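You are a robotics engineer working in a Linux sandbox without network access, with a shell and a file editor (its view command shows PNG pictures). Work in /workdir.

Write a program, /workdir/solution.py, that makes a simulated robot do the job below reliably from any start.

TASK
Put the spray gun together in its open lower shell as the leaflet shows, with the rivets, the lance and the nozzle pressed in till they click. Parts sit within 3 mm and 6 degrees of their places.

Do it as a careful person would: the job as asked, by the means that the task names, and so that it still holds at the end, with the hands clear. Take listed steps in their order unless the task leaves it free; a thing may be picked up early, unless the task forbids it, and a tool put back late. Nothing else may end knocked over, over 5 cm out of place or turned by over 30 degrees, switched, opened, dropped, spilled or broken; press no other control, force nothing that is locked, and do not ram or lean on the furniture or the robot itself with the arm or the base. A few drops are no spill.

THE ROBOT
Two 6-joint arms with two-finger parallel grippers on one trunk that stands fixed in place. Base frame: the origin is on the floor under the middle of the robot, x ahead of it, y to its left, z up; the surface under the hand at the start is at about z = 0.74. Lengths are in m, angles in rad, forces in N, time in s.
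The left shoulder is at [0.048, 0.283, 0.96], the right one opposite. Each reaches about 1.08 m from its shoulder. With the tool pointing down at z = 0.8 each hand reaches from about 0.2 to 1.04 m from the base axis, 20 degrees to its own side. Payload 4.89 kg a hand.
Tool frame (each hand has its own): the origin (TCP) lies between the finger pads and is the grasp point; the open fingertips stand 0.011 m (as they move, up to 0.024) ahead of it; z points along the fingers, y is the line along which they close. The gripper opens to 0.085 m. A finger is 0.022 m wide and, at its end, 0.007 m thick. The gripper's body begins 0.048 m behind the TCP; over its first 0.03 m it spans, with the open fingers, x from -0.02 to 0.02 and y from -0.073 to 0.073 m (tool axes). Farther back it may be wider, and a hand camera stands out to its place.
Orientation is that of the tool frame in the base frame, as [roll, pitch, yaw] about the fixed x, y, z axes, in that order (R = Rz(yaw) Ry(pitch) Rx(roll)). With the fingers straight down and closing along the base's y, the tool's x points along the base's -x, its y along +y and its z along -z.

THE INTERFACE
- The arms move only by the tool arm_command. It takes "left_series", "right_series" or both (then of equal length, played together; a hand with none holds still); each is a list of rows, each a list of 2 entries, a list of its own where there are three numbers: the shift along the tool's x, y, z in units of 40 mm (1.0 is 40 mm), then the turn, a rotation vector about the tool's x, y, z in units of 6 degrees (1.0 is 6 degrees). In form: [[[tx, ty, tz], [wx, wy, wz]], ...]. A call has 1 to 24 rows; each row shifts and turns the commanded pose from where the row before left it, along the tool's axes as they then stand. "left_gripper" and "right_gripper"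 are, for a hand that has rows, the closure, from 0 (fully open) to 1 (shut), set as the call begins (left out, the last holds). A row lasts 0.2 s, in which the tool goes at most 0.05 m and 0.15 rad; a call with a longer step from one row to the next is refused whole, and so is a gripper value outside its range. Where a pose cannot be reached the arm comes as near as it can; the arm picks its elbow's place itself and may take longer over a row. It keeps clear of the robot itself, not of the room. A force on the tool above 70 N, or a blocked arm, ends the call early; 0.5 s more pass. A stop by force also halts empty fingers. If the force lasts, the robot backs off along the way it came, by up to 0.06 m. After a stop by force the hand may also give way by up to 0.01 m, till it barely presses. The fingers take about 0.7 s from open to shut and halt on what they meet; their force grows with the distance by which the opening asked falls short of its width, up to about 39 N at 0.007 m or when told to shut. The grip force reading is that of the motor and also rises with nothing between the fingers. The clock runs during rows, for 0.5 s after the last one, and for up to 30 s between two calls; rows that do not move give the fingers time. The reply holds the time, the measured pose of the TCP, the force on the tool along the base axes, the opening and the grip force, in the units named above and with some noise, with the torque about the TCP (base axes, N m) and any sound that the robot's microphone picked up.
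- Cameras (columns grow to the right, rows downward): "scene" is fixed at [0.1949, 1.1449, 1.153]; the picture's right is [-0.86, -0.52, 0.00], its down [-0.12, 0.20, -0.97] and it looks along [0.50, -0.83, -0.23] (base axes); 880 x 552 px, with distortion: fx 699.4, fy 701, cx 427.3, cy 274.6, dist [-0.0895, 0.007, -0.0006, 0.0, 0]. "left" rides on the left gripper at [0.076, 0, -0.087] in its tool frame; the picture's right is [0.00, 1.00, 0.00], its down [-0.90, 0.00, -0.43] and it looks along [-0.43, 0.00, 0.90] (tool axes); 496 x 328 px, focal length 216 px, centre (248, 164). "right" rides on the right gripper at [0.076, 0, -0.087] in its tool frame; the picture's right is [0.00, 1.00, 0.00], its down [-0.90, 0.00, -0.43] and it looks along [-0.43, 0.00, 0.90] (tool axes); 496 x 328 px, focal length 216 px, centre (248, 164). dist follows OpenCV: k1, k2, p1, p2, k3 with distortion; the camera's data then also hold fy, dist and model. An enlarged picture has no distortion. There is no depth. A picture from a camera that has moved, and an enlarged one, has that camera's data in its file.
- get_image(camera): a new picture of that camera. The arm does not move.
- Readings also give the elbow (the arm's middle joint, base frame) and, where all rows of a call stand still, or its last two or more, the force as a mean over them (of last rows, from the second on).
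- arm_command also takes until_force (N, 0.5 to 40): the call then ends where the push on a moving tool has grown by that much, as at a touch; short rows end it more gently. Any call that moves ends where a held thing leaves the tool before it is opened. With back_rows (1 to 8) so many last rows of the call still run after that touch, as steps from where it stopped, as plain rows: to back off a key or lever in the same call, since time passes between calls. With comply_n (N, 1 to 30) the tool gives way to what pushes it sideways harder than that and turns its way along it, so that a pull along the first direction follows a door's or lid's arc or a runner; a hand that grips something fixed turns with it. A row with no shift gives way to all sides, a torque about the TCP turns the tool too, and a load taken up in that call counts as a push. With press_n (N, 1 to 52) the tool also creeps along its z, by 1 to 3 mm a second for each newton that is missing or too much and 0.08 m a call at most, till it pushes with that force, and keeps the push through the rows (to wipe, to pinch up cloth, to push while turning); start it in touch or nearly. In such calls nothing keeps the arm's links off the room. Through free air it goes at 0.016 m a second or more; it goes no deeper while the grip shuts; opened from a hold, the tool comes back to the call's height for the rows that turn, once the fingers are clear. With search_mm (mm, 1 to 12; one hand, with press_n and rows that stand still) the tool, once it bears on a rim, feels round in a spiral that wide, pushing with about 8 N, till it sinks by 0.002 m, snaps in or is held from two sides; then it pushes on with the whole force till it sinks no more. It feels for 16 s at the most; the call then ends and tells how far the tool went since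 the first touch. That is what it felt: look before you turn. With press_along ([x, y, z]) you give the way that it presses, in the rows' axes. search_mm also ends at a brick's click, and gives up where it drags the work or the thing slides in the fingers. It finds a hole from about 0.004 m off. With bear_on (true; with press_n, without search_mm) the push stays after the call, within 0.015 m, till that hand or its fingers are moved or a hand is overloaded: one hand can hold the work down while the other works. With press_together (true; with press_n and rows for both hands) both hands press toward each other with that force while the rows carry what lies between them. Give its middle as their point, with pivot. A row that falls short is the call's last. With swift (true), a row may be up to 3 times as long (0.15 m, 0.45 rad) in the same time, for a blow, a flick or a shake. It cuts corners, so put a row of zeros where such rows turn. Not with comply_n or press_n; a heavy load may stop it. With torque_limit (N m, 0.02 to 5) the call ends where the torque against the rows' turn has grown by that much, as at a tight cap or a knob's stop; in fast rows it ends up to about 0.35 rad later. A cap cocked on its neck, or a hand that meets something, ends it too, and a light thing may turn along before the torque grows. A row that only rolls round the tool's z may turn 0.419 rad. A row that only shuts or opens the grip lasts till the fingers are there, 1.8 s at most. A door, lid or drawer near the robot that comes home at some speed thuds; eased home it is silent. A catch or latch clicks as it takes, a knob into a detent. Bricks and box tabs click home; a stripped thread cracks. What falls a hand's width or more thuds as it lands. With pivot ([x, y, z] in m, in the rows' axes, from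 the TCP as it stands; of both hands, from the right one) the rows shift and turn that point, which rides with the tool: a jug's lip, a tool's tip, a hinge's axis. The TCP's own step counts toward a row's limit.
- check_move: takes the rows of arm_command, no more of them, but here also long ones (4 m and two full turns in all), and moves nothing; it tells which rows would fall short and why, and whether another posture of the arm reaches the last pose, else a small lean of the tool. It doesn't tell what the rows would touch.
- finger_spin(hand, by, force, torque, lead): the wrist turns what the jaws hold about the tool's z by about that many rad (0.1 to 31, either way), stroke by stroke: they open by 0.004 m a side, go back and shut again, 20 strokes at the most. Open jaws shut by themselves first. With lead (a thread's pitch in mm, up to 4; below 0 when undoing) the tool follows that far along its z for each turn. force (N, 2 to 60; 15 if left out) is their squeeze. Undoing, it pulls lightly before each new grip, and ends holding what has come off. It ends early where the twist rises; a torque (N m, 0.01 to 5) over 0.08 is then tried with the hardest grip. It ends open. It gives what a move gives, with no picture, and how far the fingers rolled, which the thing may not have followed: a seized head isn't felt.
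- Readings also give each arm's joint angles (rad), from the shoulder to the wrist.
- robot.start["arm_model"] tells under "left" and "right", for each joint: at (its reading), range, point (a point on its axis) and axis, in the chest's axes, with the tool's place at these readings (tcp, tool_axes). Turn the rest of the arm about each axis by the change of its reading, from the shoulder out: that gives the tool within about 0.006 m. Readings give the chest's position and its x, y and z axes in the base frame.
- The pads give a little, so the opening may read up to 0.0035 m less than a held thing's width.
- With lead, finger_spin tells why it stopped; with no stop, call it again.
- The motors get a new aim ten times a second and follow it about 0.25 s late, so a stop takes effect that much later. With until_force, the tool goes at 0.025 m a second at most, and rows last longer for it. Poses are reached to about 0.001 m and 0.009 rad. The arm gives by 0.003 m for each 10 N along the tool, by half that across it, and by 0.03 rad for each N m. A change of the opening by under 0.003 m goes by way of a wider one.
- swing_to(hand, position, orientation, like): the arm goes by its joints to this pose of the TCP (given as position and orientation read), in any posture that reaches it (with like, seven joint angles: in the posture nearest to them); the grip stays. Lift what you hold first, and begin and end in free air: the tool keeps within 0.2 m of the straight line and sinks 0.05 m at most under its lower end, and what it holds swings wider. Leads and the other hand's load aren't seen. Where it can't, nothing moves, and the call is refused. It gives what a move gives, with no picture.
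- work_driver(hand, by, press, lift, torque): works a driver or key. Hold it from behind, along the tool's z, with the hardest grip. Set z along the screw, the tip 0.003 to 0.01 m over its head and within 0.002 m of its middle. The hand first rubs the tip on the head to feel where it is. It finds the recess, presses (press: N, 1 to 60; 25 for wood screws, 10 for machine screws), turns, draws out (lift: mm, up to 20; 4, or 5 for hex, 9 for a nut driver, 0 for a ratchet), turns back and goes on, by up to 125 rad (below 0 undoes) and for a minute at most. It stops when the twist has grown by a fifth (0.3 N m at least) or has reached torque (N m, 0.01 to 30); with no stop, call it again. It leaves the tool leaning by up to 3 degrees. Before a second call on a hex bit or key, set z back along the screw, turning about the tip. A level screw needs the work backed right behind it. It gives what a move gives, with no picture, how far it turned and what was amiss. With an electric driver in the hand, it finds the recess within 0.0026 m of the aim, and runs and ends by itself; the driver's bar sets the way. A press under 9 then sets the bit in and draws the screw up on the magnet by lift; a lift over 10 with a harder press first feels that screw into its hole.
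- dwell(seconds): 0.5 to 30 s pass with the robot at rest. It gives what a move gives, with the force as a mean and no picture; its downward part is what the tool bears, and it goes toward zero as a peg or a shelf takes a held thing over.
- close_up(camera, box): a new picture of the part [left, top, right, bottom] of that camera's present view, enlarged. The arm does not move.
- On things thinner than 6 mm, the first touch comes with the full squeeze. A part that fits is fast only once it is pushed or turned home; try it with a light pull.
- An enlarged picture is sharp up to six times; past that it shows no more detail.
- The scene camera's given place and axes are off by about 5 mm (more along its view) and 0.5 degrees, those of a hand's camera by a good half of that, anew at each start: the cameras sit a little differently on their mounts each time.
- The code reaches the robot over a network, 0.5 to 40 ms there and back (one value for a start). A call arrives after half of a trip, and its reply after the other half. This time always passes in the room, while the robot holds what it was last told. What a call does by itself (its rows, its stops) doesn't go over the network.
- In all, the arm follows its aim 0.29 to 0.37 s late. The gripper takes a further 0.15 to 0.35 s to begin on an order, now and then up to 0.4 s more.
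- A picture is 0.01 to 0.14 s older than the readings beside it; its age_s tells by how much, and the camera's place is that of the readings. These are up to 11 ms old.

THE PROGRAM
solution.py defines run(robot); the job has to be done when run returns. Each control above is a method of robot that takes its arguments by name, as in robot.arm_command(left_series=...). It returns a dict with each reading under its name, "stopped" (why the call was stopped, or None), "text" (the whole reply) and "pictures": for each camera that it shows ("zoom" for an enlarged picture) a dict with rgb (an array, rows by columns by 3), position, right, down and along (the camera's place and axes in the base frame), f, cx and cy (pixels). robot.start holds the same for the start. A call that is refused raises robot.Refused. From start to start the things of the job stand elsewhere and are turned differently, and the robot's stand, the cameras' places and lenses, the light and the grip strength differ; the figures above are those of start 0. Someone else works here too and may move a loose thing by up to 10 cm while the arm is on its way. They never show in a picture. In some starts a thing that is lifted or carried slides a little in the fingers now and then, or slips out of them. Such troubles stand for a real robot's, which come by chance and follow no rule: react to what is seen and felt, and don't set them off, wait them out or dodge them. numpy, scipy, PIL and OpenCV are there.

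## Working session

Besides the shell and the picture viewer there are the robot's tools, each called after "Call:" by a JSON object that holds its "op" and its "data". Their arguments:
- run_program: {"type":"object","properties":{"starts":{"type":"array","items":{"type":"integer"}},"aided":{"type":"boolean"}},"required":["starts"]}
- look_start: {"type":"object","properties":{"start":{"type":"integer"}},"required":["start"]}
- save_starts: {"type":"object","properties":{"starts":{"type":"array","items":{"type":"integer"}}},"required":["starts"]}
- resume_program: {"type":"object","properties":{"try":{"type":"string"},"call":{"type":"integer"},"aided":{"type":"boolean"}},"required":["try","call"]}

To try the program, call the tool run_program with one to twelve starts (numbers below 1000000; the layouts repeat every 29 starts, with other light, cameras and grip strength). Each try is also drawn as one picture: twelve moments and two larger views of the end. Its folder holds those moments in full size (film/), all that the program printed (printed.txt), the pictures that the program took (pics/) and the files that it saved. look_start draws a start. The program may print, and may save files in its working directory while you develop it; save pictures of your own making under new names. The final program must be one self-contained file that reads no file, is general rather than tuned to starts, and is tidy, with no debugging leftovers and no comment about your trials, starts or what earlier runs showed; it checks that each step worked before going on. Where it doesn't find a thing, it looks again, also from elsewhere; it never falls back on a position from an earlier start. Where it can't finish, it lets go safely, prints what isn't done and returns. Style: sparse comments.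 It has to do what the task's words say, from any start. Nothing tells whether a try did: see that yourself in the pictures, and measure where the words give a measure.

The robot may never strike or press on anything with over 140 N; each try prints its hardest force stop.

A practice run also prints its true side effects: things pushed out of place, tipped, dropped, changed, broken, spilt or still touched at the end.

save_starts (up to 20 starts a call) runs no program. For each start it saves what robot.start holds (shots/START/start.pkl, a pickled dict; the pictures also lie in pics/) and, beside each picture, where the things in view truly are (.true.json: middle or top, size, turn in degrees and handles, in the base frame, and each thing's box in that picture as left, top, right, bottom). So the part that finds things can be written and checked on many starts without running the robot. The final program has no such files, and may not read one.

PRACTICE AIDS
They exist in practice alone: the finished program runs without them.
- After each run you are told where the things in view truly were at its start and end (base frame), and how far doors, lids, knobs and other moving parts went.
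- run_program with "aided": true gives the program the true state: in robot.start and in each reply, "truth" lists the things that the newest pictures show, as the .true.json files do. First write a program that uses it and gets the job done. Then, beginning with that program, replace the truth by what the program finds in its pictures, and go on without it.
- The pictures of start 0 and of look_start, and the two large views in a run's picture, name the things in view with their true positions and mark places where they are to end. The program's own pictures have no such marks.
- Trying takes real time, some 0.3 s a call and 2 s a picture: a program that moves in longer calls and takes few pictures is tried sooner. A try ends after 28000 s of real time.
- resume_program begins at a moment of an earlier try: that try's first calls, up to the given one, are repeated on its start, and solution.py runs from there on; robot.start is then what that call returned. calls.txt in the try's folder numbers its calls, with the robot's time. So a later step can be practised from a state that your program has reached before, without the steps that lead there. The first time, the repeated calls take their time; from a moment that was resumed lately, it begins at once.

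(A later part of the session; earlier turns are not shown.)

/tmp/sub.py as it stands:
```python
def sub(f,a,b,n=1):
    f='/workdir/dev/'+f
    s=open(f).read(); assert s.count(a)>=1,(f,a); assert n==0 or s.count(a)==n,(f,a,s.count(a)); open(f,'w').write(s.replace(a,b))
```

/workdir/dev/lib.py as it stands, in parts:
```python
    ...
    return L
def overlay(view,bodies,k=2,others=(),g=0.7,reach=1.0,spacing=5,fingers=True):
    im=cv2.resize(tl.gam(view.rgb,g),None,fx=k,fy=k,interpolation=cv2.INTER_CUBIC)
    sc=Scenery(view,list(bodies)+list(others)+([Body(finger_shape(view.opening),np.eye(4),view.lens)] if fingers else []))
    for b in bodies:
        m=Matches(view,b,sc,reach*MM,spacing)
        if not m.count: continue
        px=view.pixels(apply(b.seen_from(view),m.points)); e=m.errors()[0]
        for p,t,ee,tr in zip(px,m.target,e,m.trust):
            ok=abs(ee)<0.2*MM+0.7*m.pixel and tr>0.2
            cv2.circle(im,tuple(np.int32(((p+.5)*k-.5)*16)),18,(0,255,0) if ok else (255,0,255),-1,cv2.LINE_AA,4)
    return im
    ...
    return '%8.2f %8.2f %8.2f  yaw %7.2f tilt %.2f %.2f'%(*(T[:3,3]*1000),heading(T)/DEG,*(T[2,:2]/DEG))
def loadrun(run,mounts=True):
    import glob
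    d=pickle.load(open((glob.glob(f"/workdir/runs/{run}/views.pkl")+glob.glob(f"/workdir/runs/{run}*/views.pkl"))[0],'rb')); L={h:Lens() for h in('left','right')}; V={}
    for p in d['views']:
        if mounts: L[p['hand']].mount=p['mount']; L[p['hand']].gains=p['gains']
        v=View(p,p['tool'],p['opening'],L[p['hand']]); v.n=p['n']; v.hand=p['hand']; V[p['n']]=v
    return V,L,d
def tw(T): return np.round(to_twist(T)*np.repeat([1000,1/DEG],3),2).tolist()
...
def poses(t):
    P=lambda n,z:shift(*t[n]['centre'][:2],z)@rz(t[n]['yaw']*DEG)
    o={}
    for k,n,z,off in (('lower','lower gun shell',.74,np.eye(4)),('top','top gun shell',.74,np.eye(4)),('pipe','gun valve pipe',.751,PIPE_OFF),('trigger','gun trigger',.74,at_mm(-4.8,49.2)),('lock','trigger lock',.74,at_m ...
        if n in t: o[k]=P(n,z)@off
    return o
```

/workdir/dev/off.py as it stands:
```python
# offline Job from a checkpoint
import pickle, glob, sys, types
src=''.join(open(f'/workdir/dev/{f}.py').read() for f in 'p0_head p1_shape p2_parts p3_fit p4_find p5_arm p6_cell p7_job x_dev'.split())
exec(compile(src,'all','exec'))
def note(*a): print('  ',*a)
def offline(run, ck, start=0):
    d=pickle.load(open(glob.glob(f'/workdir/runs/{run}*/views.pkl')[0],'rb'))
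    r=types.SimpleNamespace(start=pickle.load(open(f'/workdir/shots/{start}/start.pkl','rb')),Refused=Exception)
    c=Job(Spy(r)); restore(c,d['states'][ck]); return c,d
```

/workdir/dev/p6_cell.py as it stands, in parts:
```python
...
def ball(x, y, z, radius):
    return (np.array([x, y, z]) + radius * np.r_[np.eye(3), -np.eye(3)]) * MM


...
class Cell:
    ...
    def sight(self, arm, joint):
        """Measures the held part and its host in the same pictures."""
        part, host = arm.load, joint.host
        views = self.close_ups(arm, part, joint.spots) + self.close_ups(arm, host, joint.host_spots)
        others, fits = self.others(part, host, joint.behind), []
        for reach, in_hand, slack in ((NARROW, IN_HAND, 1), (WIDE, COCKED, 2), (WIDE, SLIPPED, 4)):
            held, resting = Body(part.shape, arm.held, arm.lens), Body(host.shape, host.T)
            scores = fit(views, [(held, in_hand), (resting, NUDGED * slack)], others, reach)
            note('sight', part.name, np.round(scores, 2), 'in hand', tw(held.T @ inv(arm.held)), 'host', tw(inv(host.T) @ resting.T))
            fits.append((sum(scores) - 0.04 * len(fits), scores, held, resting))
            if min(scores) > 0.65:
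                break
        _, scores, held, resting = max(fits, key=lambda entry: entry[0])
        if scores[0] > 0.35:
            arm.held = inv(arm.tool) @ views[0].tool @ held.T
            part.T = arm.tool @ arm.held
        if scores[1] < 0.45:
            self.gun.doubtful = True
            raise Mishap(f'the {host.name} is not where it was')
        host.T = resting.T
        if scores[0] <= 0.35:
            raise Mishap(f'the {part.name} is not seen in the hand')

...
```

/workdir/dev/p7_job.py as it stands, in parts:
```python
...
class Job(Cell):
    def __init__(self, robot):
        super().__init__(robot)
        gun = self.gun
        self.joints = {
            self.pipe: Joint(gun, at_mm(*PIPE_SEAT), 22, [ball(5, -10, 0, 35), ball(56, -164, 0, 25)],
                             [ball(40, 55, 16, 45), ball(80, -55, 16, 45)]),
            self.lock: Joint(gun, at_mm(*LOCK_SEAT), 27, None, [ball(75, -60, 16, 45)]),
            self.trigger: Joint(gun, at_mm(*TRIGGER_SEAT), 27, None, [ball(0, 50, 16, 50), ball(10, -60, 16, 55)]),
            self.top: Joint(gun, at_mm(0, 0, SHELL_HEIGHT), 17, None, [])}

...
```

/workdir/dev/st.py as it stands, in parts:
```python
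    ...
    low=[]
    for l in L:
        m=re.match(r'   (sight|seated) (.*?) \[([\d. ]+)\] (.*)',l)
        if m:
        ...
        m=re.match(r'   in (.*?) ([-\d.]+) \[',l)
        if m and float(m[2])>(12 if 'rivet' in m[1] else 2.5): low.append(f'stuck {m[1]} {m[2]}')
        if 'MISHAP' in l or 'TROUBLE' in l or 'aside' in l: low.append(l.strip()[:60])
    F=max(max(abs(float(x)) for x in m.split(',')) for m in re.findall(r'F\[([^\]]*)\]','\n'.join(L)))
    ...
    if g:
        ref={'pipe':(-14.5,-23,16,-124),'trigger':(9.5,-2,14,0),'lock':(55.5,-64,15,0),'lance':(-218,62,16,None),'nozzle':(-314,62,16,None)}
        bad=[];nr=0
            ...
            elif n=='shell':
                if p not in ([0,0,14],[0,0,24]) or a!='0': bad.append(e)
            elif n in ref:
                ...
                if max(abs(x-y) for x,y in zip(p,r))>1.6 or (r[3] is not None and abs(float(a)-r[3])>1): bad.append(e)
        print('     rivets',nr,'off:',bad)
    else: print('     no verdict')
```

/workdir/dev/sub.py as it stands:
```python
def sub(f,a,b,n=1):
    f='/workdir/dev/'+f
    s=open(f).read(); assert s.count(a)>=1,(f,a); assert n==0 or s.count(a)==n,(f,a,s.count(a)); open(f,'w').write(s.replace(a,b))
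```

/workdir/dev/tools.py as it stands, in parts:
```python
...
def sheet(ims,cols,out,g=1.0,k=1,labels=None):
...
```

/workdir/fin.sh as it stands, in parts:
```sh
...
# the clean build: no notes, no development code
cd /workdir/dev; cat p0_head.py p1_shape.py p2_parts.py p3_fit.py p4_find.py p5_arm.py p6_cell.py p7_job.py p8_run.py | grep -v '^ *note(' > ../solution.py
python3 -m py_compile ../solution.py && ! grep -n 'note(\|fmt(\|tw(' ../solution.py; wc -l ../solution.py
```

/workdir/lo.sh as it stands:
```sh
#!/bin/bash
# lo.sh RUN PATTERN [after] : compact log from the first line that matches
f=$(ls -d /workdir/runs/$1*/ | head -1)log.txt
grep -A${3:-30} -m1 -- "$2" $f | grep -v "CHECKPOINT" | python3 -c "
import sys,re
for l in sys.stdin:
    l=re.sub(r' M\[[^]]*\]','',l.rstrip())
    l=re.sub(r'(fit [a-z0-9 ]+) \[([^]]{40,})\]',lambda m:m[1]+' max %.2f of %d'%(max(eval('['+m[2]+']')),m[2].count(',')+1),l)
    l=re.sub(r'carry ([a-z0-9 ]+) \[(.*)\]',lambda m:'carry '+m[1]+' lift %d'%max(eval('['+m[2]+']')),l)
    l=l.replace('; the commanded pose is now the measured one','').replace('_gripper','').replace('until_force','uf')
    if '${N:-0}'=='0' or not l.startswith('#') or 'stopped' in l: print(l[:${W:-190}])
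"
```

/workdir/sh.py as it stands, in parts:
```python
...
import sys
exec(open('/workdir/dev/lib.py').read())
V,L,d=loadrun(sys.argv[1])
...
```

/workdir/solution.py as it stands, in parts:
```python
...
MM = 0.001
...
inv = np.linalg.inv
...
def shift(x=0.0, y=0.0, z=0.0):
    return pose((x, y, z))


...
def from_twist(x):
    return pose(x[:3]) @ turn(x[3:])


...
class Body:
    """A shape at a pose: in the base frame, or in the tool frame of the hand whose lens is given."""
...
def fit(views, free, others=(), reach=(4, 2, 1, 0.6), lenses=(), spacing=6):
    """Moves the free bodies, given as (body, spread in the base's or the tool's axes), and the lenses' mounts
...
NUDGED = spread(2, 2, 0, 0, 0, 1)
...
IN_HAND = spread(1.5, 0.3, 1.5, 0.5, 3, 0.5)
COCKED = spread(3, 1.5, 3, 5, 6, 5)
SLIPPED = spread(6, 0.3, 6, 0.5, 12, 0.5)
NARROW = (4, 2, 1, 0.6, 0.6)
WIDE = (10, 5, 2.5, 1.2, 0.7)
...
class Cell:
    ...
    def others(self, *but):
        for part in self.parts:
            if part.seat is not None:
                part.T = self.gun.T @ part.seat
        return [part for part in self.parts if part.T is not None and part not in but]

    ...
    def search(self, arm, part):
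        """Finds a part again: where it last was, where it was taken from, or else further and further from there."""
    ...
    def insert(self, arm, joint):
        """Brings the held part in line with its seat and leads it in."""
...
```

View /workdir/pics/s1.png

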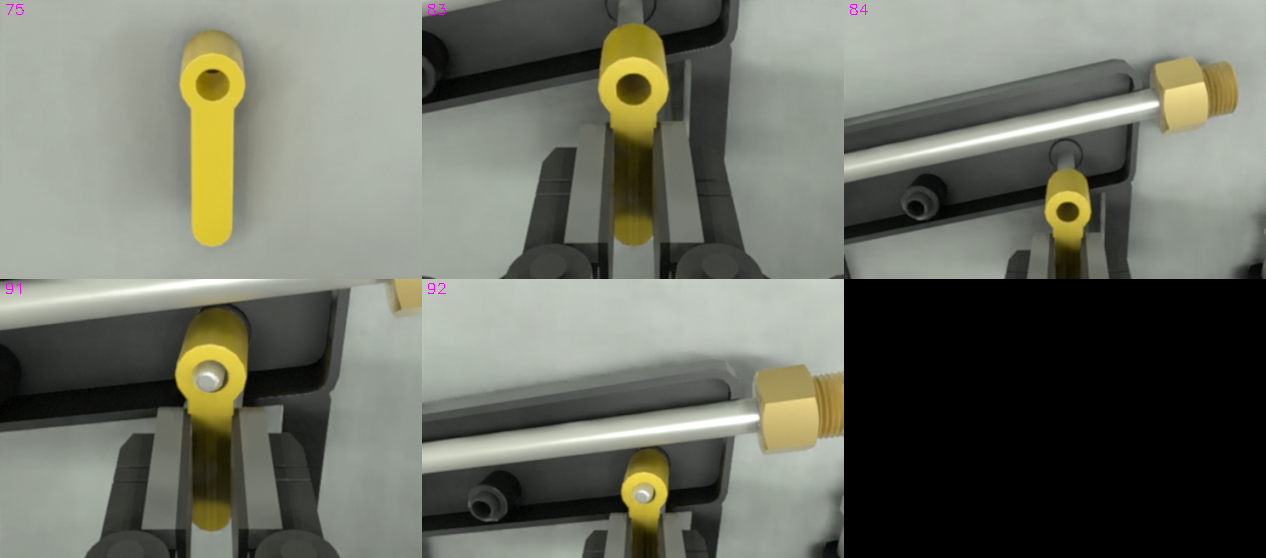

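```bash
cd /workdir; cat > /tmp/h1.py <<'E'
exec(open('/workdir/dev/off.py').read())
sys.path.insert(0,"/workdir/dev")
import tools as tl, time
src=open('/workdir/dev/lib.py').read()
exec(src[src.index('def overlay'):src.index('FLAT=np')]); exec(src[src.index('def loadrun'):src.index('def tw(')])
V,L,d=loadrun('045_start107')
c,d=offline('045_start107','s2',20)
arm=c.left; part=c.lock
held0=from_twist(np.array([.55,0,-2.16,0,0,0])*MM)@inv(part.holds[0].T)
vs=[V[83],V[84]]
for dz in (0,3,6,-3,-6):
  for sp,reach in ((IN_HAND,NARROW),(COCKED,WIDE),(SLIPPED,WIDE)):
    b=Body(part.shape,shift(z=dz*MM)@held0,vs[0].lens); g=Body(c.gun.shape,c.gun.T); t=time.time()
    s=fit(vs,[(b,sp),(g,NUDGED)],c.others(part,c.gun),reach)
    print(dz,np.round(s,2),tw(b.T@inv(held0)),round(time.time()-t,1))
E
python3 /tmp/h1.py; grep -h 'TRIGGER_SEAT =' runs/0[2-4]*/solution.py dev_bak*/*.py | sort | uniq -c; cat > /tmp/h3.py <<'E'
import re,glob,numpy as np
for name,k in (('trigger',2),('trigger lock',1)):
  ok=[];bad=[]
  for f in sorted(glob.glob('/workdir/runs/02[6-9]*/log.txt')+glob.glob('/workdir/runs/0[34]*/log.txt')):
    s=open(f.replace('log.txt','solution.py')).read()
    seat=eval(re.search(r'TRIGGER_SEAT = (.*)',s)[1])[k]
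    for l in open(f):
        m=re.match(r'   in %s ([-\d.]+) (\[.*\])'%name,l)
        if m:
            v=eval(m[2]); (bad if float(m[1])>15 else ok).append((seat[0]+v[0],seat[1]+v[1]))
  ok=np.array(ok);bad=np.array(bad)
  print(name,len(ok),ok.mean(0).round(2),ok.std(0).round(2),'stuck',len(bad),bad.mean(0).round(2),bad.std(0).round(2)); print(bad.round(1).tolist())
E
python3 /tmp/h3.py
```

```text
0 [0.7  0.73] [1.21, 0.03, 1.2, -0.03, -0.83, 0.02] 0.2
0 [0.9  0.73] [0.44, 0.21, 3.09, -0.06, -2.91, -0.2] 0.2
0 [0.94 0.72] [0.26, 0.09, 3.48, -0.08, -3.22, 0.08] 0.2
3 [0.9  0.73] [0.25, 0.1, 3.19, -0.1, -2.51, 0.06] 0.2
3 [0.94 0.73] [0.2, 0.19, 3.54, -0.09, -3.13, -0.12] 0.2
3 [0.94 0.72] [0.22, 0.1, 3.57, -0.09, -3.29, 0.08] 0.2
6 [0.81 0.73] [-0.93, 0.08, 5.38, -0.1, -1.81, 0.09] 0.2
6 [0.94 0.73] [0.01, 0.16, 3.86, -0.16, -3.29, -0.09] 0.2
6 [0.94 0.73] [0.15, 0.1, 3.66, -0.11, -3.31, 0.07] 0.2
-3 [0.43 0.73] [2.35, -0.12, -1.07, 0.1, 0.85, -0.12] 0.2
-3 [0.86 0.73] [0.81, 0.26, 2.48, 0.04, -2.62, -0.27] 0.2
-3 [0.94 0.73] [0.32, 0.09, 3.36, -0.07, -3.16, 0.09] 0.2
-6 [0.28 0.73] [0.9, -0.03, -5.53, 0.03, 0.82, -0.04] 0.2
-6 [0.81 0.73] [1.33, 0.28, 1.61, -0.03, -2.27, -0.48] 0.2
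-6 [0.93 0.73] [0.39, 0.09, 3.24, -0.06, -3.1, 0.09] 0.2
     19 PIPE_SEAT, LOCK_SEAT, TRIGGER_SEAT = (40.3, 61.8, 16), (70.9, -63.4, 5.5), (4.1, 47.5, 5.5)Traceback (most recent call last):
  File "/tmp/h3.py", line 6, in <module>
    seat=eval(re.search(r'TRIGGER_SEAT = (.*)',s)[1])[k]
              ~~~~~~~~~~~~~~~~~~~~~~~~~~~~~~~~~~~^^^
TypeError: 'NoneType' object is not subscriptable
```

```bash
cd /workdir; grep -h 'self.trigger: Joint\|self.lock: Joint' runs/0[2-4]*/solution.py | cut -c1-90 | sort | uniq -c; python3 - <<'E'
s=open('/tmp/h3.py').read()
s=s.replace("seat=eval(re.search(r'TRIGGER_SEAT = (.*)',s)[1])[k]","m=re.search(r'TRIGGER_SEAT = (.*)',s)\n    if m: seat=eval(m[1])[k]\n    else:\n        e=re.search(r'self.%s: Joint\\(gun, at_mm\\((.*?)\\), 27'%name.split()[-1],s)[1]; g={}\n        exec(re.search(r'\\n([A-Z_, ]*PIN[A-Z_, ]* = .*)',s)[1],g); seat=eval('('+e+')',g)")
open('/tmp/h3.py','w').write(s)
E
python3 /tmp/h3.py; sed -n 8,62p dev/p2_parts.py
```

```text
     39             self.lock: Joint(gun, at_mm(*LOCK_PIN, 5.5), 27, None, [ball(75, -60, 16, 45)]
     19             self.lock: Joint(gun, at_mm(*LOCK_SEAT), 27, None, [ball(75, -60, 16, 45)]),
     39             self.trigger: Joint(gun, at_mm(*TRIGGER_PIN, 5.5), 27, None, [ball(0, 50, 16, 
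     19             self.trigger: Joint(gun, at_mm(*TRIGGER_SEAT), 27, None, [ball(0, 50, 16, 50),
trigger 37 [ 4.5  47.29] [0.64 0.59] stuck 19 [ 4.29 47.83] [0.49 0.55]
[[5.0, 46.6], [4.9, 46.6], [4.6, 48.5], [3.8, 47.8], [4.4, 47.8], [4.1, 47.4], [4.3, 48.4], [4.2, 47.8], [4.2, 48.2], [4.0, 48.0], [5.1, 48.7], [4.4, 47.7], [3.8, 47.6], [3.4, 47.8], [3.4, 48.2], [4.2, 48.6], [4.1, 47.7], [4.4, 47.6], [5.0, 47.6]]
trigger lock 46 [ 70.77 -63.28] [0.63 0.53] stuck 13 [ 71.03 -63.05] [0.56 0.67]
[[71.3, -62.9], [70.7, -63.5], [72.2, -63.3], [70.9, -63.2], [70.7, -63.0], [70.6, -63.0], [70.8, -62.9], [71.3, -62.6], [70.7, -63.8], [70.5, -63.4], [72.2, -62.8], [70.4, -64.1], [71.1, -61.2]]
GUARD = [(-54.8, 37.2), (34.5, 37.5), (60.5, -78.6), (-25.1, -79), (-29.3, -74.2), (-31, -69), (-36.1, -66.2),
         (-40.4, -63.7)]
HOLES = [(56.1, -7.5), (20.2, 79.1), (-38.1, -74.9), (-90.8, 76.6), (-69.6, 46.7)]
TRIGGER_PIN, LOCK_PIN = (4.4, 46.9), (70.3, -63.4)
TRIGGER_BAR = [(-4.9, -5), (-2.9, -31), (3.4, -62.6), (6.6, -87.4), (2.9, -98.8), (3.2, -102.5), (6, -105),
               (10, -105), (12.8, -102.1), (17.3, -88.2), (13.8, -61), (7.6, -29.7), (5.5, -4.2)]
PIPE_SEAT, LOCK_SEAT, TRIGGER_SEAT = (40.3, 61.8, 16), (70.9, -63.4, 5.5), (4.1, 47.5, 5.5)
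PIPE_MOUTH, LANCE_MOUTH, LANCE_SHOULDER, NOZZLE_SHOULDER, PLUG_LENGTH = -177.7, -96, 79.8, 0.5, 15.5
NOZZLE_CAP = [(-16.1, 8.9), (-13.1, 10.95), (-0.9, 10.95), (0.2, 9.9)]
RIVET_HEAD = [(-5.9, 5), (-4.6, 6.3), (0, 6.3)]
TIP_DOWN = rz(np.pi) @ ry(np.pi / 2)
RACK_RIVETS = [at_mm(x, 0, 30) for x in (-108, -72, -36, 0, 36)]
RACK_NOZZLE = at_mm(93, 0, 32.8)


def lower_shell():
    s = Shape().prism([OUTLINE, GUARD], 0, SHELL_HEIGHT, BLACK, foot=0.3)
    for x, y in HOLES:
        s.lathe([(SHELL_HEIGHT, 4.9), (20, 4.5)], BLACK, at_mm(x, y), 8, 0)
        s.patch(circle(x, y, 3.24, 16), 20, HOLE, weight=0.5)
    for x, y in (TRIGGER_PIN, LOCK_PIN):
        s.lathe([(SHELL_HEIGHT, 3), (26.6, 3), (28.1, 2)], STEEL, at_mm(x, y), 16)
    return s.done()


def top_shell(height=SHELL_HEIGHT):
    s = Shape().prism([OUTLINE, GUARD], 0, height, BLACK, foot=0.3)
    for x, y in HOLES:
        s.patch(circle(x, y, 3.24, 16), height, HOLE)
    return s.patch(box(-62.8, 3.4, 56.7, 73.9), height, YELLOW).done()


def lever(outline, height, stuff):
    s = Shape().prism([outline], 0, height, stuff, foot=0.5)
    return s.patch(circle(0, 0, 3.5, 16), height, HOLE, weight=0.5).done()


def trigger():
    return lever(arc(0, 0, 6.73, -20, 210, 12) + TRIGGER_BAR, 19.8, RED)


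def lock():
    return lever(arc(0, 0, 6.73, -139, 139, 14) + arc(-32.8, 0, 4.43, 90, 270, 7), 19.2, YELLOW)


def coupler(mouth):
    """The brass socket, with its mouth at this x and open toward -x."""
    profile = [(0, 9.2), (1.5, 10.67), (4, 11.25), (18, 11.25), (19, 10.37), (24.5, 10.37), (28, 6.5)]
    return Shape().lathe(profile, YELLOW, at_mm(mouth, 0) @ ALONG_X)


def pipe():
    s = coupler(PIPE_MOUTH).lathe([(PIPE_MOUTH + 28, 5.1), (0, 5.1)], STEEL, ALONG_X, weight=0.3)
    corners = [(31.2, 9.5), (2, 9.5), (2, -9.5), (31.2, -9.5)]
    s.loft([np.c_[sum((arc(x, y, r, 90 * k, 90 * k + 90, 3) for k, (x, y) in enumerate(corners)), []), [z] * 12]
```

```bash
cd /workdir; cat > /tmp/e1.py <<'E'
exec(open('/tmp/sub.py').read())
sub('p6_cell.py', """            if min(scores) > 0.65:
                break
        _, scores""", """        _, scores""")
sub('p2_parts.py', "(70.9, -63.4, 5.5), (4.1, 47.5, 5.5)", "(70.7, -63.4, 5.5), (4.3, 47, 5.5)")
sub('p7_job.py', "27, None, [ball(75, -60, 16, 45)]),", "27, None, [ball(75, -60, 16, 45)], near=16),")
sub('p7_job.py', "27, None, [ball(0, 50, 16, 50), ball(10, -60, 16, 55)]),", "27, None, [ball(0, 50, 16, 50), ball(10, -60, 16, 55)],\n                                near=16),")
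E
python3 /tmp/e1.py; for r in 102 110; do W=150 N=1 ./lo.sh 045_start$r 'sight lance' 9; done; W=150 ./lo.sh 045_start104 'choose trigger lock' 24;  W=150 ./lo.sh 045_start106 'choose trigger \[' 24
```

```text
   sight lance [0.74 0.85] in hand [0.45, 0.15, -0.26, -0.12, 0.28, 0.17] host [0.08, -0.26, -0.0, -0.0, 0.0, -0.1]
#389 t593.2 r n10 {'uf': 6} p[688.8, -146.9, 772.2] F[0.3, -0.1, -1.2] w26.5 g33 stopped in row 7 (right hand): |
   in lance 8.8 [-8.78, -0.1, -0.98, -0.15, -0.01, -0.03]
   sight lance [0.76 0.29] in hand [0.06, -0.01, -0.13, 0.01, 0.13, 0.05] host [0.21, 0.17, 0.0, -0.0, 0.0, -0.21]
   sight lance [0.75 0.86] in hand [0.05, 0.08, -0.07, 0.29, -0.0, 0.05] host [3.89, 0.25, -0.0, -0.0, 0.0, -0.72]
   carry lance lift 31
   sight lance [0.76 0.88] in hand [0.03, -0.02, -0.05, 0.02, 0.16, 0.03] host [-0.05, 0.04, 0.0, -0.0, 0.0, -0.14]
   sight lance [0.74 0.88] in hand [0.72, 0.05, -0.22, -0.05, 0.22, 0.2] host [0.82, 1.33, 0.0, -0.0, 0.0, -0.26]
   carry lance lift 31
   sight lance [0.74 0.86] in hand [0.03, 0.0, -0.09, -0.01, 0.03, -0.02] host [-0.02, 0.0, 0.0, -0.0, 0.0, -0.07]
#422 t633.0 r n10 {'uf': 6} p[683.9, -149.5, 771.4] F[0.0, 0.7, -1.6] w26.5 g37 stopped in row 7 (right hand): |
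   in lance 9.0 [-8.99, -1.27, 0.11, -0.1, 0.24, -0.16]
   choose trigger lock [0. 0. 0. 0. 0. 0.]
#74 t94.9 l n22 {'left': 0.0} p[728.1, 359.7, 859.3] F[0.7, 0.5, 0.3] w85.1 g0
   fit trigger lock [0.95, 0.94] [715.63 342.12 739.52 yaw -124.34 tilt -0.00 -0.00] [0.73, 0.1, 0.0, -0.0, 0.0, -0.06]
#76 t96.9 l n6 {'left': 0.71} p[726.7, 359.2, 803.6] F[-0.5, -0.3, 0.1] w24.4 g0
#77 t99.4 l n9 {'uf': 5} p[727.0, 359.0, 774.2] F[0.4, 0.8, 0.5] w24.4 g0
#78 t102.5 l n7 {'left': 1.0} p[727.0, 359.0, 774.2] F[0.3, -0.4, 0.4] w0.1 g36
#79 t105.0 l n7 {'left': 0.71} p[726.9, 359.0, 774.2] F[-0.8, 0.2, -0.3] w25.0 g0
#80 t106.1 l n2 {} p[726.6, 359.1, 833.7] F[-0.6, -0.7, 0.5] w25.0 g0
   MISHAP the trigger lock was not gripped
#81 t107.6 l n4 {} p[726.8, 358.9, 874.1] F[-0.5, 1.2, -0.1] w25.0 g0
#82 t110.5 l n11 {'left': 0.0} p[770.6, 293.7, 845.5] F[0.9, -0.2, -0.9] w85.3 g0
#84 t112.6 l n7 {'left': 0.0} p[770.1, 413.0, 846.3] F[0.1, 0.5, 0.0] w85.3 g0
   fit trigger lock max 0.00 of 8 [715.74 342.05 739.52 yaw -124.35 tilt -0.00 -0.00] [-0.01, 0.13, 0.0, -0.0, 0.0, -0.02]
#86 t115.5 l n8 {'left': 0.0} p[742.4, 353.3, 1005.8] F[0.4, -0.5, 0.1] w85.3 g0
   guesses trigger lock [(0.83, '[663.35 352.71 739.52 yaw -92.43 tilt 0.00 0.00]'), (0.8, '[665.94 381.18 739.52 yaw 82.70 tilt 0.00 0.00]'), (0.43, 
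#88 t118.7 l n8 {'left': 0.0} p[709.0, 305.8, 846.3] F[0.4, 0.2, -0.4] w85.3 g0
#90 t120.9 l n7 {'left': 0.0} p[709.3, 426.2, 845.8] F[0.8, 0.0, -0.7] w85.3 g0
   fit trigger lock max 0.90 of 42 [660.95 351.14 740.58 yaw -95.98 tilt -0.22 0.11] [23.39, -50.24, 1.06, 0.05, 0.24, 28.36]
   choose trigger lock [0. 0. 0. 0. 0. 0.]
#92 t128.0 l n15 {'left': 0.0} p[665.1, 390.2, 860.7] F[0.3, -0.2, 1.0] w85.3 g0
   fit trigger lock [0.94, 0.94] [661.19 351.09 740.58 yaw -96.09 tilt -0.22 0.11] [0.02, 0.24, -0.0, 0.0, -0.0, -0.11]
#94 t130.0 l n6 {'left': 0.71} p[664.3, 381.7, 806.4] F[0.3, -0.6, 0.2] w25.2 g0
#95 t131.5 l n4 {} p[664.5, 380.0, 806.5] F[-0.2, 1.2, 0.4] w25.2 g0
#96 t134.0 l n9 {'uf': 5} p[663.4, 374.7, 777.1] F[-0.1, 0.1, -0.4] w25.2 g0
   choose trigger [0. 0. 0. 0.]
#95 t128.1 l n12 {'left': 0.0} p[803.0, 306.6, 859.8] F[0.3, 0.4, 0.0] w85.0 g0
   fit trigger [0.94, 0.94] [839.26 333.74 739.98 yaw -59.38 tilt 0.00 0.00] [-0.17, -0.61, 0.0, 0.0, -0.0, -0.15]
#98 t130.2 l n6 {'left': 0.69} p[803.4, 306.4, 804.1] F[0.3, -0.3, -0.3] w27.0 g0
#99 t132.6 l n9 {'uf': 5} p[803.3, 306.3, 774.6] F[-0.4, 0.0, -0.5] w27.0 g0
#100 t135.1 l n7 {'left': 1.0} p[803.3, 306.3, 774.6] F[1.0, 0.2, 0.0] w0.0 g33
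#101 t137.5 l n7 {'left': 0.69} p[803.3, 306.3, 774.6] F[-0.2, -0.5, 0.4] w26.7 g0
#102 t138.6 l n2 {} p[803.1, 307.6, 834.2] F[-0.3, 0.1, 0.3] w26.7 g0
   MISHAP the trigger was not gripped
#103 t140.0 l n4 {} p[802.9, 307.4, 875.4] F[0.1, -1.0, 0.4] w26.7 g0
#104 t142.7 l n10 {'left': 0.0} p[838.9, 241.2, 875.1] F[-0.6, 0.1, 0.2] w85.6 g0
#106 t144.7 l n7 {'left': 0.0} p[839.8, 360.3, 875.4] F[0.4, -0.1, -0.1] w85.6 g0
   fit trigger max 0.92 of 18 [819.08 366.52 739.98 yaw -83.44 tilt -0.00 -0.00] [-38.49, -0.67, 0.0, -0.0, 0.0, -24.06]
   choose trigger [0. 0. 0. 0.]
#108 t148.6 l n7 {'left': 0.0} p[755.8, 350.5, 860.5] F[-0.1, 0.1, 0.3] w85.6 g0
   fit trigger [0.94, 0.94] [819.58 366.78 739.98 yaw -83.46 tilt 0.00 -0.00] [-0.2, 0.52, 0.0, -0.0, -0.0, -0.02]
#111 t150.6 l n6 {'left': 0.69} p[765.6, 354.1, 805.5] F[0.0, -0.6, -0.6] w26.9 g0
#112 t153.1 l n9 {'uf': 5} p[771.6, 355.6, 776.3] F[-0.1, 0.6, -0.8] w26.9 g0
#113 t155.7 l n7 {'left': 1.0} p[771.6, 355.6, 776.3] F[0.5, 0.1, -0.8] w11.2 g40
   off [0.43, 0.08, -0.3, -0.12, -0.09, -0.15]
   carry trigger lift 26
#114 t157.6 l n6 {'uf': 15} p[772.0, 355.7, 802.5] F[-0.1, 0.6, 0.5] w10.6 g40
#115 t163.0 l n24 {} p[837.4, 13.5, 818.4] F[0.1, 0.3, 0.2] w10.6 g40
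#116 t164.9 l n6 {} p[840.5, 0.3, 810.3] F[-0.4, -0.2, 0.2] w10.6 g40
```

```bash
cd /workdir; grep -h 'sight valve' runs/045*/log.txt | cut -c1-140; grep -B3 -m1 'sight valve' runs/045_start103/log.txt | cut -c1-100; grep -h -m1 'fit lower shell' runs/045_start103/log.txt;  grep -h 'calibrate\|seated valve' runs/045_start103/log.txt | cut -c1-200
```

```text
   sight valve pipe [0.88 0.73] in hand [-0.01, -0.0, 0.26, 0.18, 0.38, 0.01] host [1.03, -0.01, 0.0, -0.0, -0.0, 0.13]
   sight valve pipe [0.82 0.82] in hand [-0.13, -0.04, 0.47, 0.07, 0.22, -0.06] host [-0.01, -0.21, -0.0, 0.0, 0.0, -0.02]
   sight valve pipe [0.92 0.75] in hand [-0.13, -0.03, 0.24, 0.25, 0.42, -0.04] host [-0.01, 0.07, -0.0, 0.0, 0.0, 0.15]
   sight valve pipe [0.86 0.52] in hand [0.08, -0.02, -0.34, 0.32, 0.1, 0.14] host [1.07, -0.24, 0.0, 0.0, -0.0, -0.11]
   sight valve pipe [0.82 0.57] in hand [-0.86, 0.18, 0.42, 0.64, 0.62, 0.28] host [1.13, -0.26, 0.0, 0.0, -0.0, -0.11]
   sight valve pipe [0.88 0.56] in hand [0.06, -0.03, -0.79, 0.29, 0.62, 0.02] host [1.11, -0.27, 0.0, 0.0, -0.0, -0.09]
   sight valve pipe [0.8  0.82] in hand [0.18, 0.04, 0.3, 0.14, 0.19, -0.07] host [0.69, -0.13, -0.0, -0.0, -0.0, 0.06]
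   sight valve pipe [0.9 0.8] in hand [0.12, 0.02, 0.01, 0.22, -0.02, 0.05] host [0.45, -0.18, 0.0, -0.0, -0.0, 0.02]
   sight valve pipe [0.89 0.81] in hand [-0.19, 0.04, 0.29, 0.01, -0.13, 0.04] host [-0.1, -0.09, 0.0, -0.0, -0.0, 0.02]
   sight valve pipe [0.9  0.82] in hand [-0.13, 0.04, 0.12, 0.07, 0.41, -0.03] host [0.35, -0.17, 0.0, -0.0, -0.0, 0.03]
   sight valve pipe [0.85 0.82] in hand [-0.29, -0.01, 0.02, 0.09, 0.5, 0.01] host [-0.41, -0.77, -0.0, -0.0, 0.0, 0.08]
   sight valve pipe [0.89 0.83] in hand [0.05, 0.11, 0.64, 0.08, -0.45, 0.01] host [0.24, 0.06, -0.0, -0.0, 0.0, 0.03]
   sight valve pipe [0.9  0.73] in hand [-0.12, -0.01, 0.29, 0.16, 0.41, 0.05] host [-0.32, -0.59, -0.0, -0.0, 0.0, -0.01]
   sight valve pipe [0.85 0.8 ] in hand [0.17, 0.07, -0.15, 0.16, -0.1, 0.08] host [-0.47, 0.19, -0.0, -0.0, 0.0, 0.13]
   sight valve pipe [0.9  0.75] in hand [0.14, 0.03, 0.03, 0.02, 0.21, 0.07] host [-0.49, 0.44, -0.0, 0.0, 0.0, -0.04]
#57 t66.7 l n8 {'until_force': 15} p[810.3, 285.6, 815.7] F[-0.3, 0.1, -3.0] M[-0.02, -0.13, -0.02] 
#58 t72.1 l n24 {} p[927.7, 7.9, 804.0] F[-0.1, -0.6, -2.7] M[-0.01, -0.09, -0.02] w24.1 g25 
#59 t73.1 l n2 {} p[928.0, 7.8, 804.1] F[-1.0, -1.0, -1.9] M[-0.02, -0.13, -0.03] w24.1 g25 
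   sight valve pipe [0.86 0.52] in hand [0.08, -0.02, -0.34, 0.32, 0.1, 0.14] host [1.07, -0.24, 0.0
   fit lower shell [0.48] [859.61 38.08 739.63 yaw -82.38 tilt -0.00 -0.00] False
   calibrate right [0.95 0.98 0.94 0.97] [755.63 -253.21 739.63 yaw -91.41 tilt -0.00 -0.00] [2.01, -1.63, -0.22, -0.13, -0.09, -0.19]
   calibrate left [0.93 0.82 0.84 0.88] [861.11 41.76 739.69 yaw -82.36 tilt -0.00 0.00] [3.04, 1.13, -3.1, -0.22, 0.26, 0.01]
   seated valve pipe [0.83 0.74] [1.09, -0.84, 0.04, -0.05, -0.11, -0.45]
```

```bash
cd /workdir; cat > /tmp/h1.py <<'E'
exec(open('/workdir/dev/off.py').read())
sys.path.insert(0,"/workdir/dev")
import tools as tl, time
src=open('/workdir/dev/lib.py').read()
exec(src[src.index('def overlay'):src.index('FLAT=np')]); exec(src[src.index('def loadrun'):src.index('def tw(')])
V,L,d=loadrun('045_start103')
c,d=offline('045_start103','s1',16)
part=c.pipe
vs=[V[n] for n in (60,61,62,63)]
for h in part.holds:
    b=Body(part.shape,inv(h.T),vs[0].lens); g=Body(c.gun.shape,c.gun.T)
    s=fit(vs,[(b,IN_HAND),(g,NUDGED)],c.others(part,c.gun),NARROW); print(s)
    if s[0]>0.7: tl.sheet([overlay(v,[b,g],1,c.others(part,c.gun)) for v in vs],4,'s1.png',1,0.7)
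E
python3 /tmp/h1.py
```

```text
[np.float64(0.7375290023201856), np.float64(0.5205784204671857)]
[np.float64(0.8719126938541069), np.float64(0.5205784204671857)]
[np.float64(0.14682884448305825), np.float64(0.5205784204671857)]
```

View /workdir/pics/s1.png

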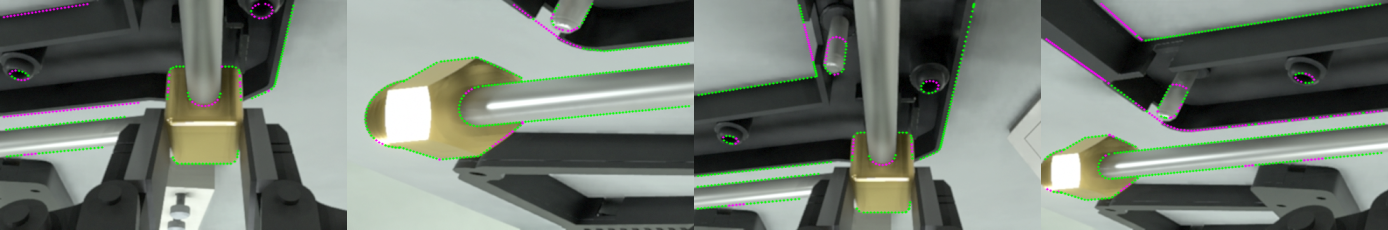

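```bash
cd /workdir; cat > /tmp/e1.py <<'E'
exec(open('/tmp/sub.py').read())
sub('p6_cell.py', "        if scores[1] < 0.45:\n", "        if scores[1] < 0.4:\n")
E
python3 /tmp/e1.py; ./mk.sh x_dev.py e9.py; cp /tmp/st.py dev/st.py; python3 - <<'E'
s=open('/tmp/st.py').read()
s=s.replace("""        if m and float(m[2])>(12 if 'rivet' in m[1] else 2.5): low.append(f'stuck {m[1]} {m[2]}')""","""        if m and float(m[2])>(5 if 'rivet' in m[1] else 2.5): low.append(f'{m[1]}@{m[2]}')""")
s=s.replace("or 'aside' in l: low.append(l.strip()[:60])","or ('aside' in l and 'lance' not in l): low.append(l.strip()[:45])")
s=s.replace("'lance':(-218,62,16,None),'nozzle':(-314,62,16,None)","'lance':(-217.5,62,16,None),'nozzle':(-313.5,62,16,None)")
s=s.replace("if p not in ([0,0,14],[0,0,24]) or a!='0'","if max(map(abs,p[:2]))>1.1 or p[2] not in (14,24) or a!='0'")
s=s.replace("""    for l in L:
        m=re.match(r'   (sight|seated)""","""    groups=[]
    for l in L:
        if l.startswith('   sight') and groups and groups[-1][0].startswith('   sight') and len(groups[-1])<3: groups[-1].append(l)
        else: groups.append([l])
    sc=lambda l:sum(float(x) for x in re.search(r'\\[([\\d. ]+)\\]',l)[1].split())
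    for g in groups:
        l=g[0] if len(g)==1 else max(enumerate(g),key=lambda e:sc(e[1])-0.04*e[0])[1]
        if l is not g[0]: low.append(f'trial{g.index(l)} {l.split("[")[0][9:]}{sc(g[0]):.2f}>{sc(l):.2f}')
        m=re.match(r'   (sight|seated)""")
s=s.replace("""print('     rivets',nr,'off:',bad)""","""(nr!=5 or bad) and print('     rivets',nr,'off:',bad)""")
open('/tmp/st.py','w').write(s)
E
cp /tmp/st.py dev/st.py; python3 /tmp/st.py 045_start108
```

```text
045_start108 Fmax 12.5 | 
```

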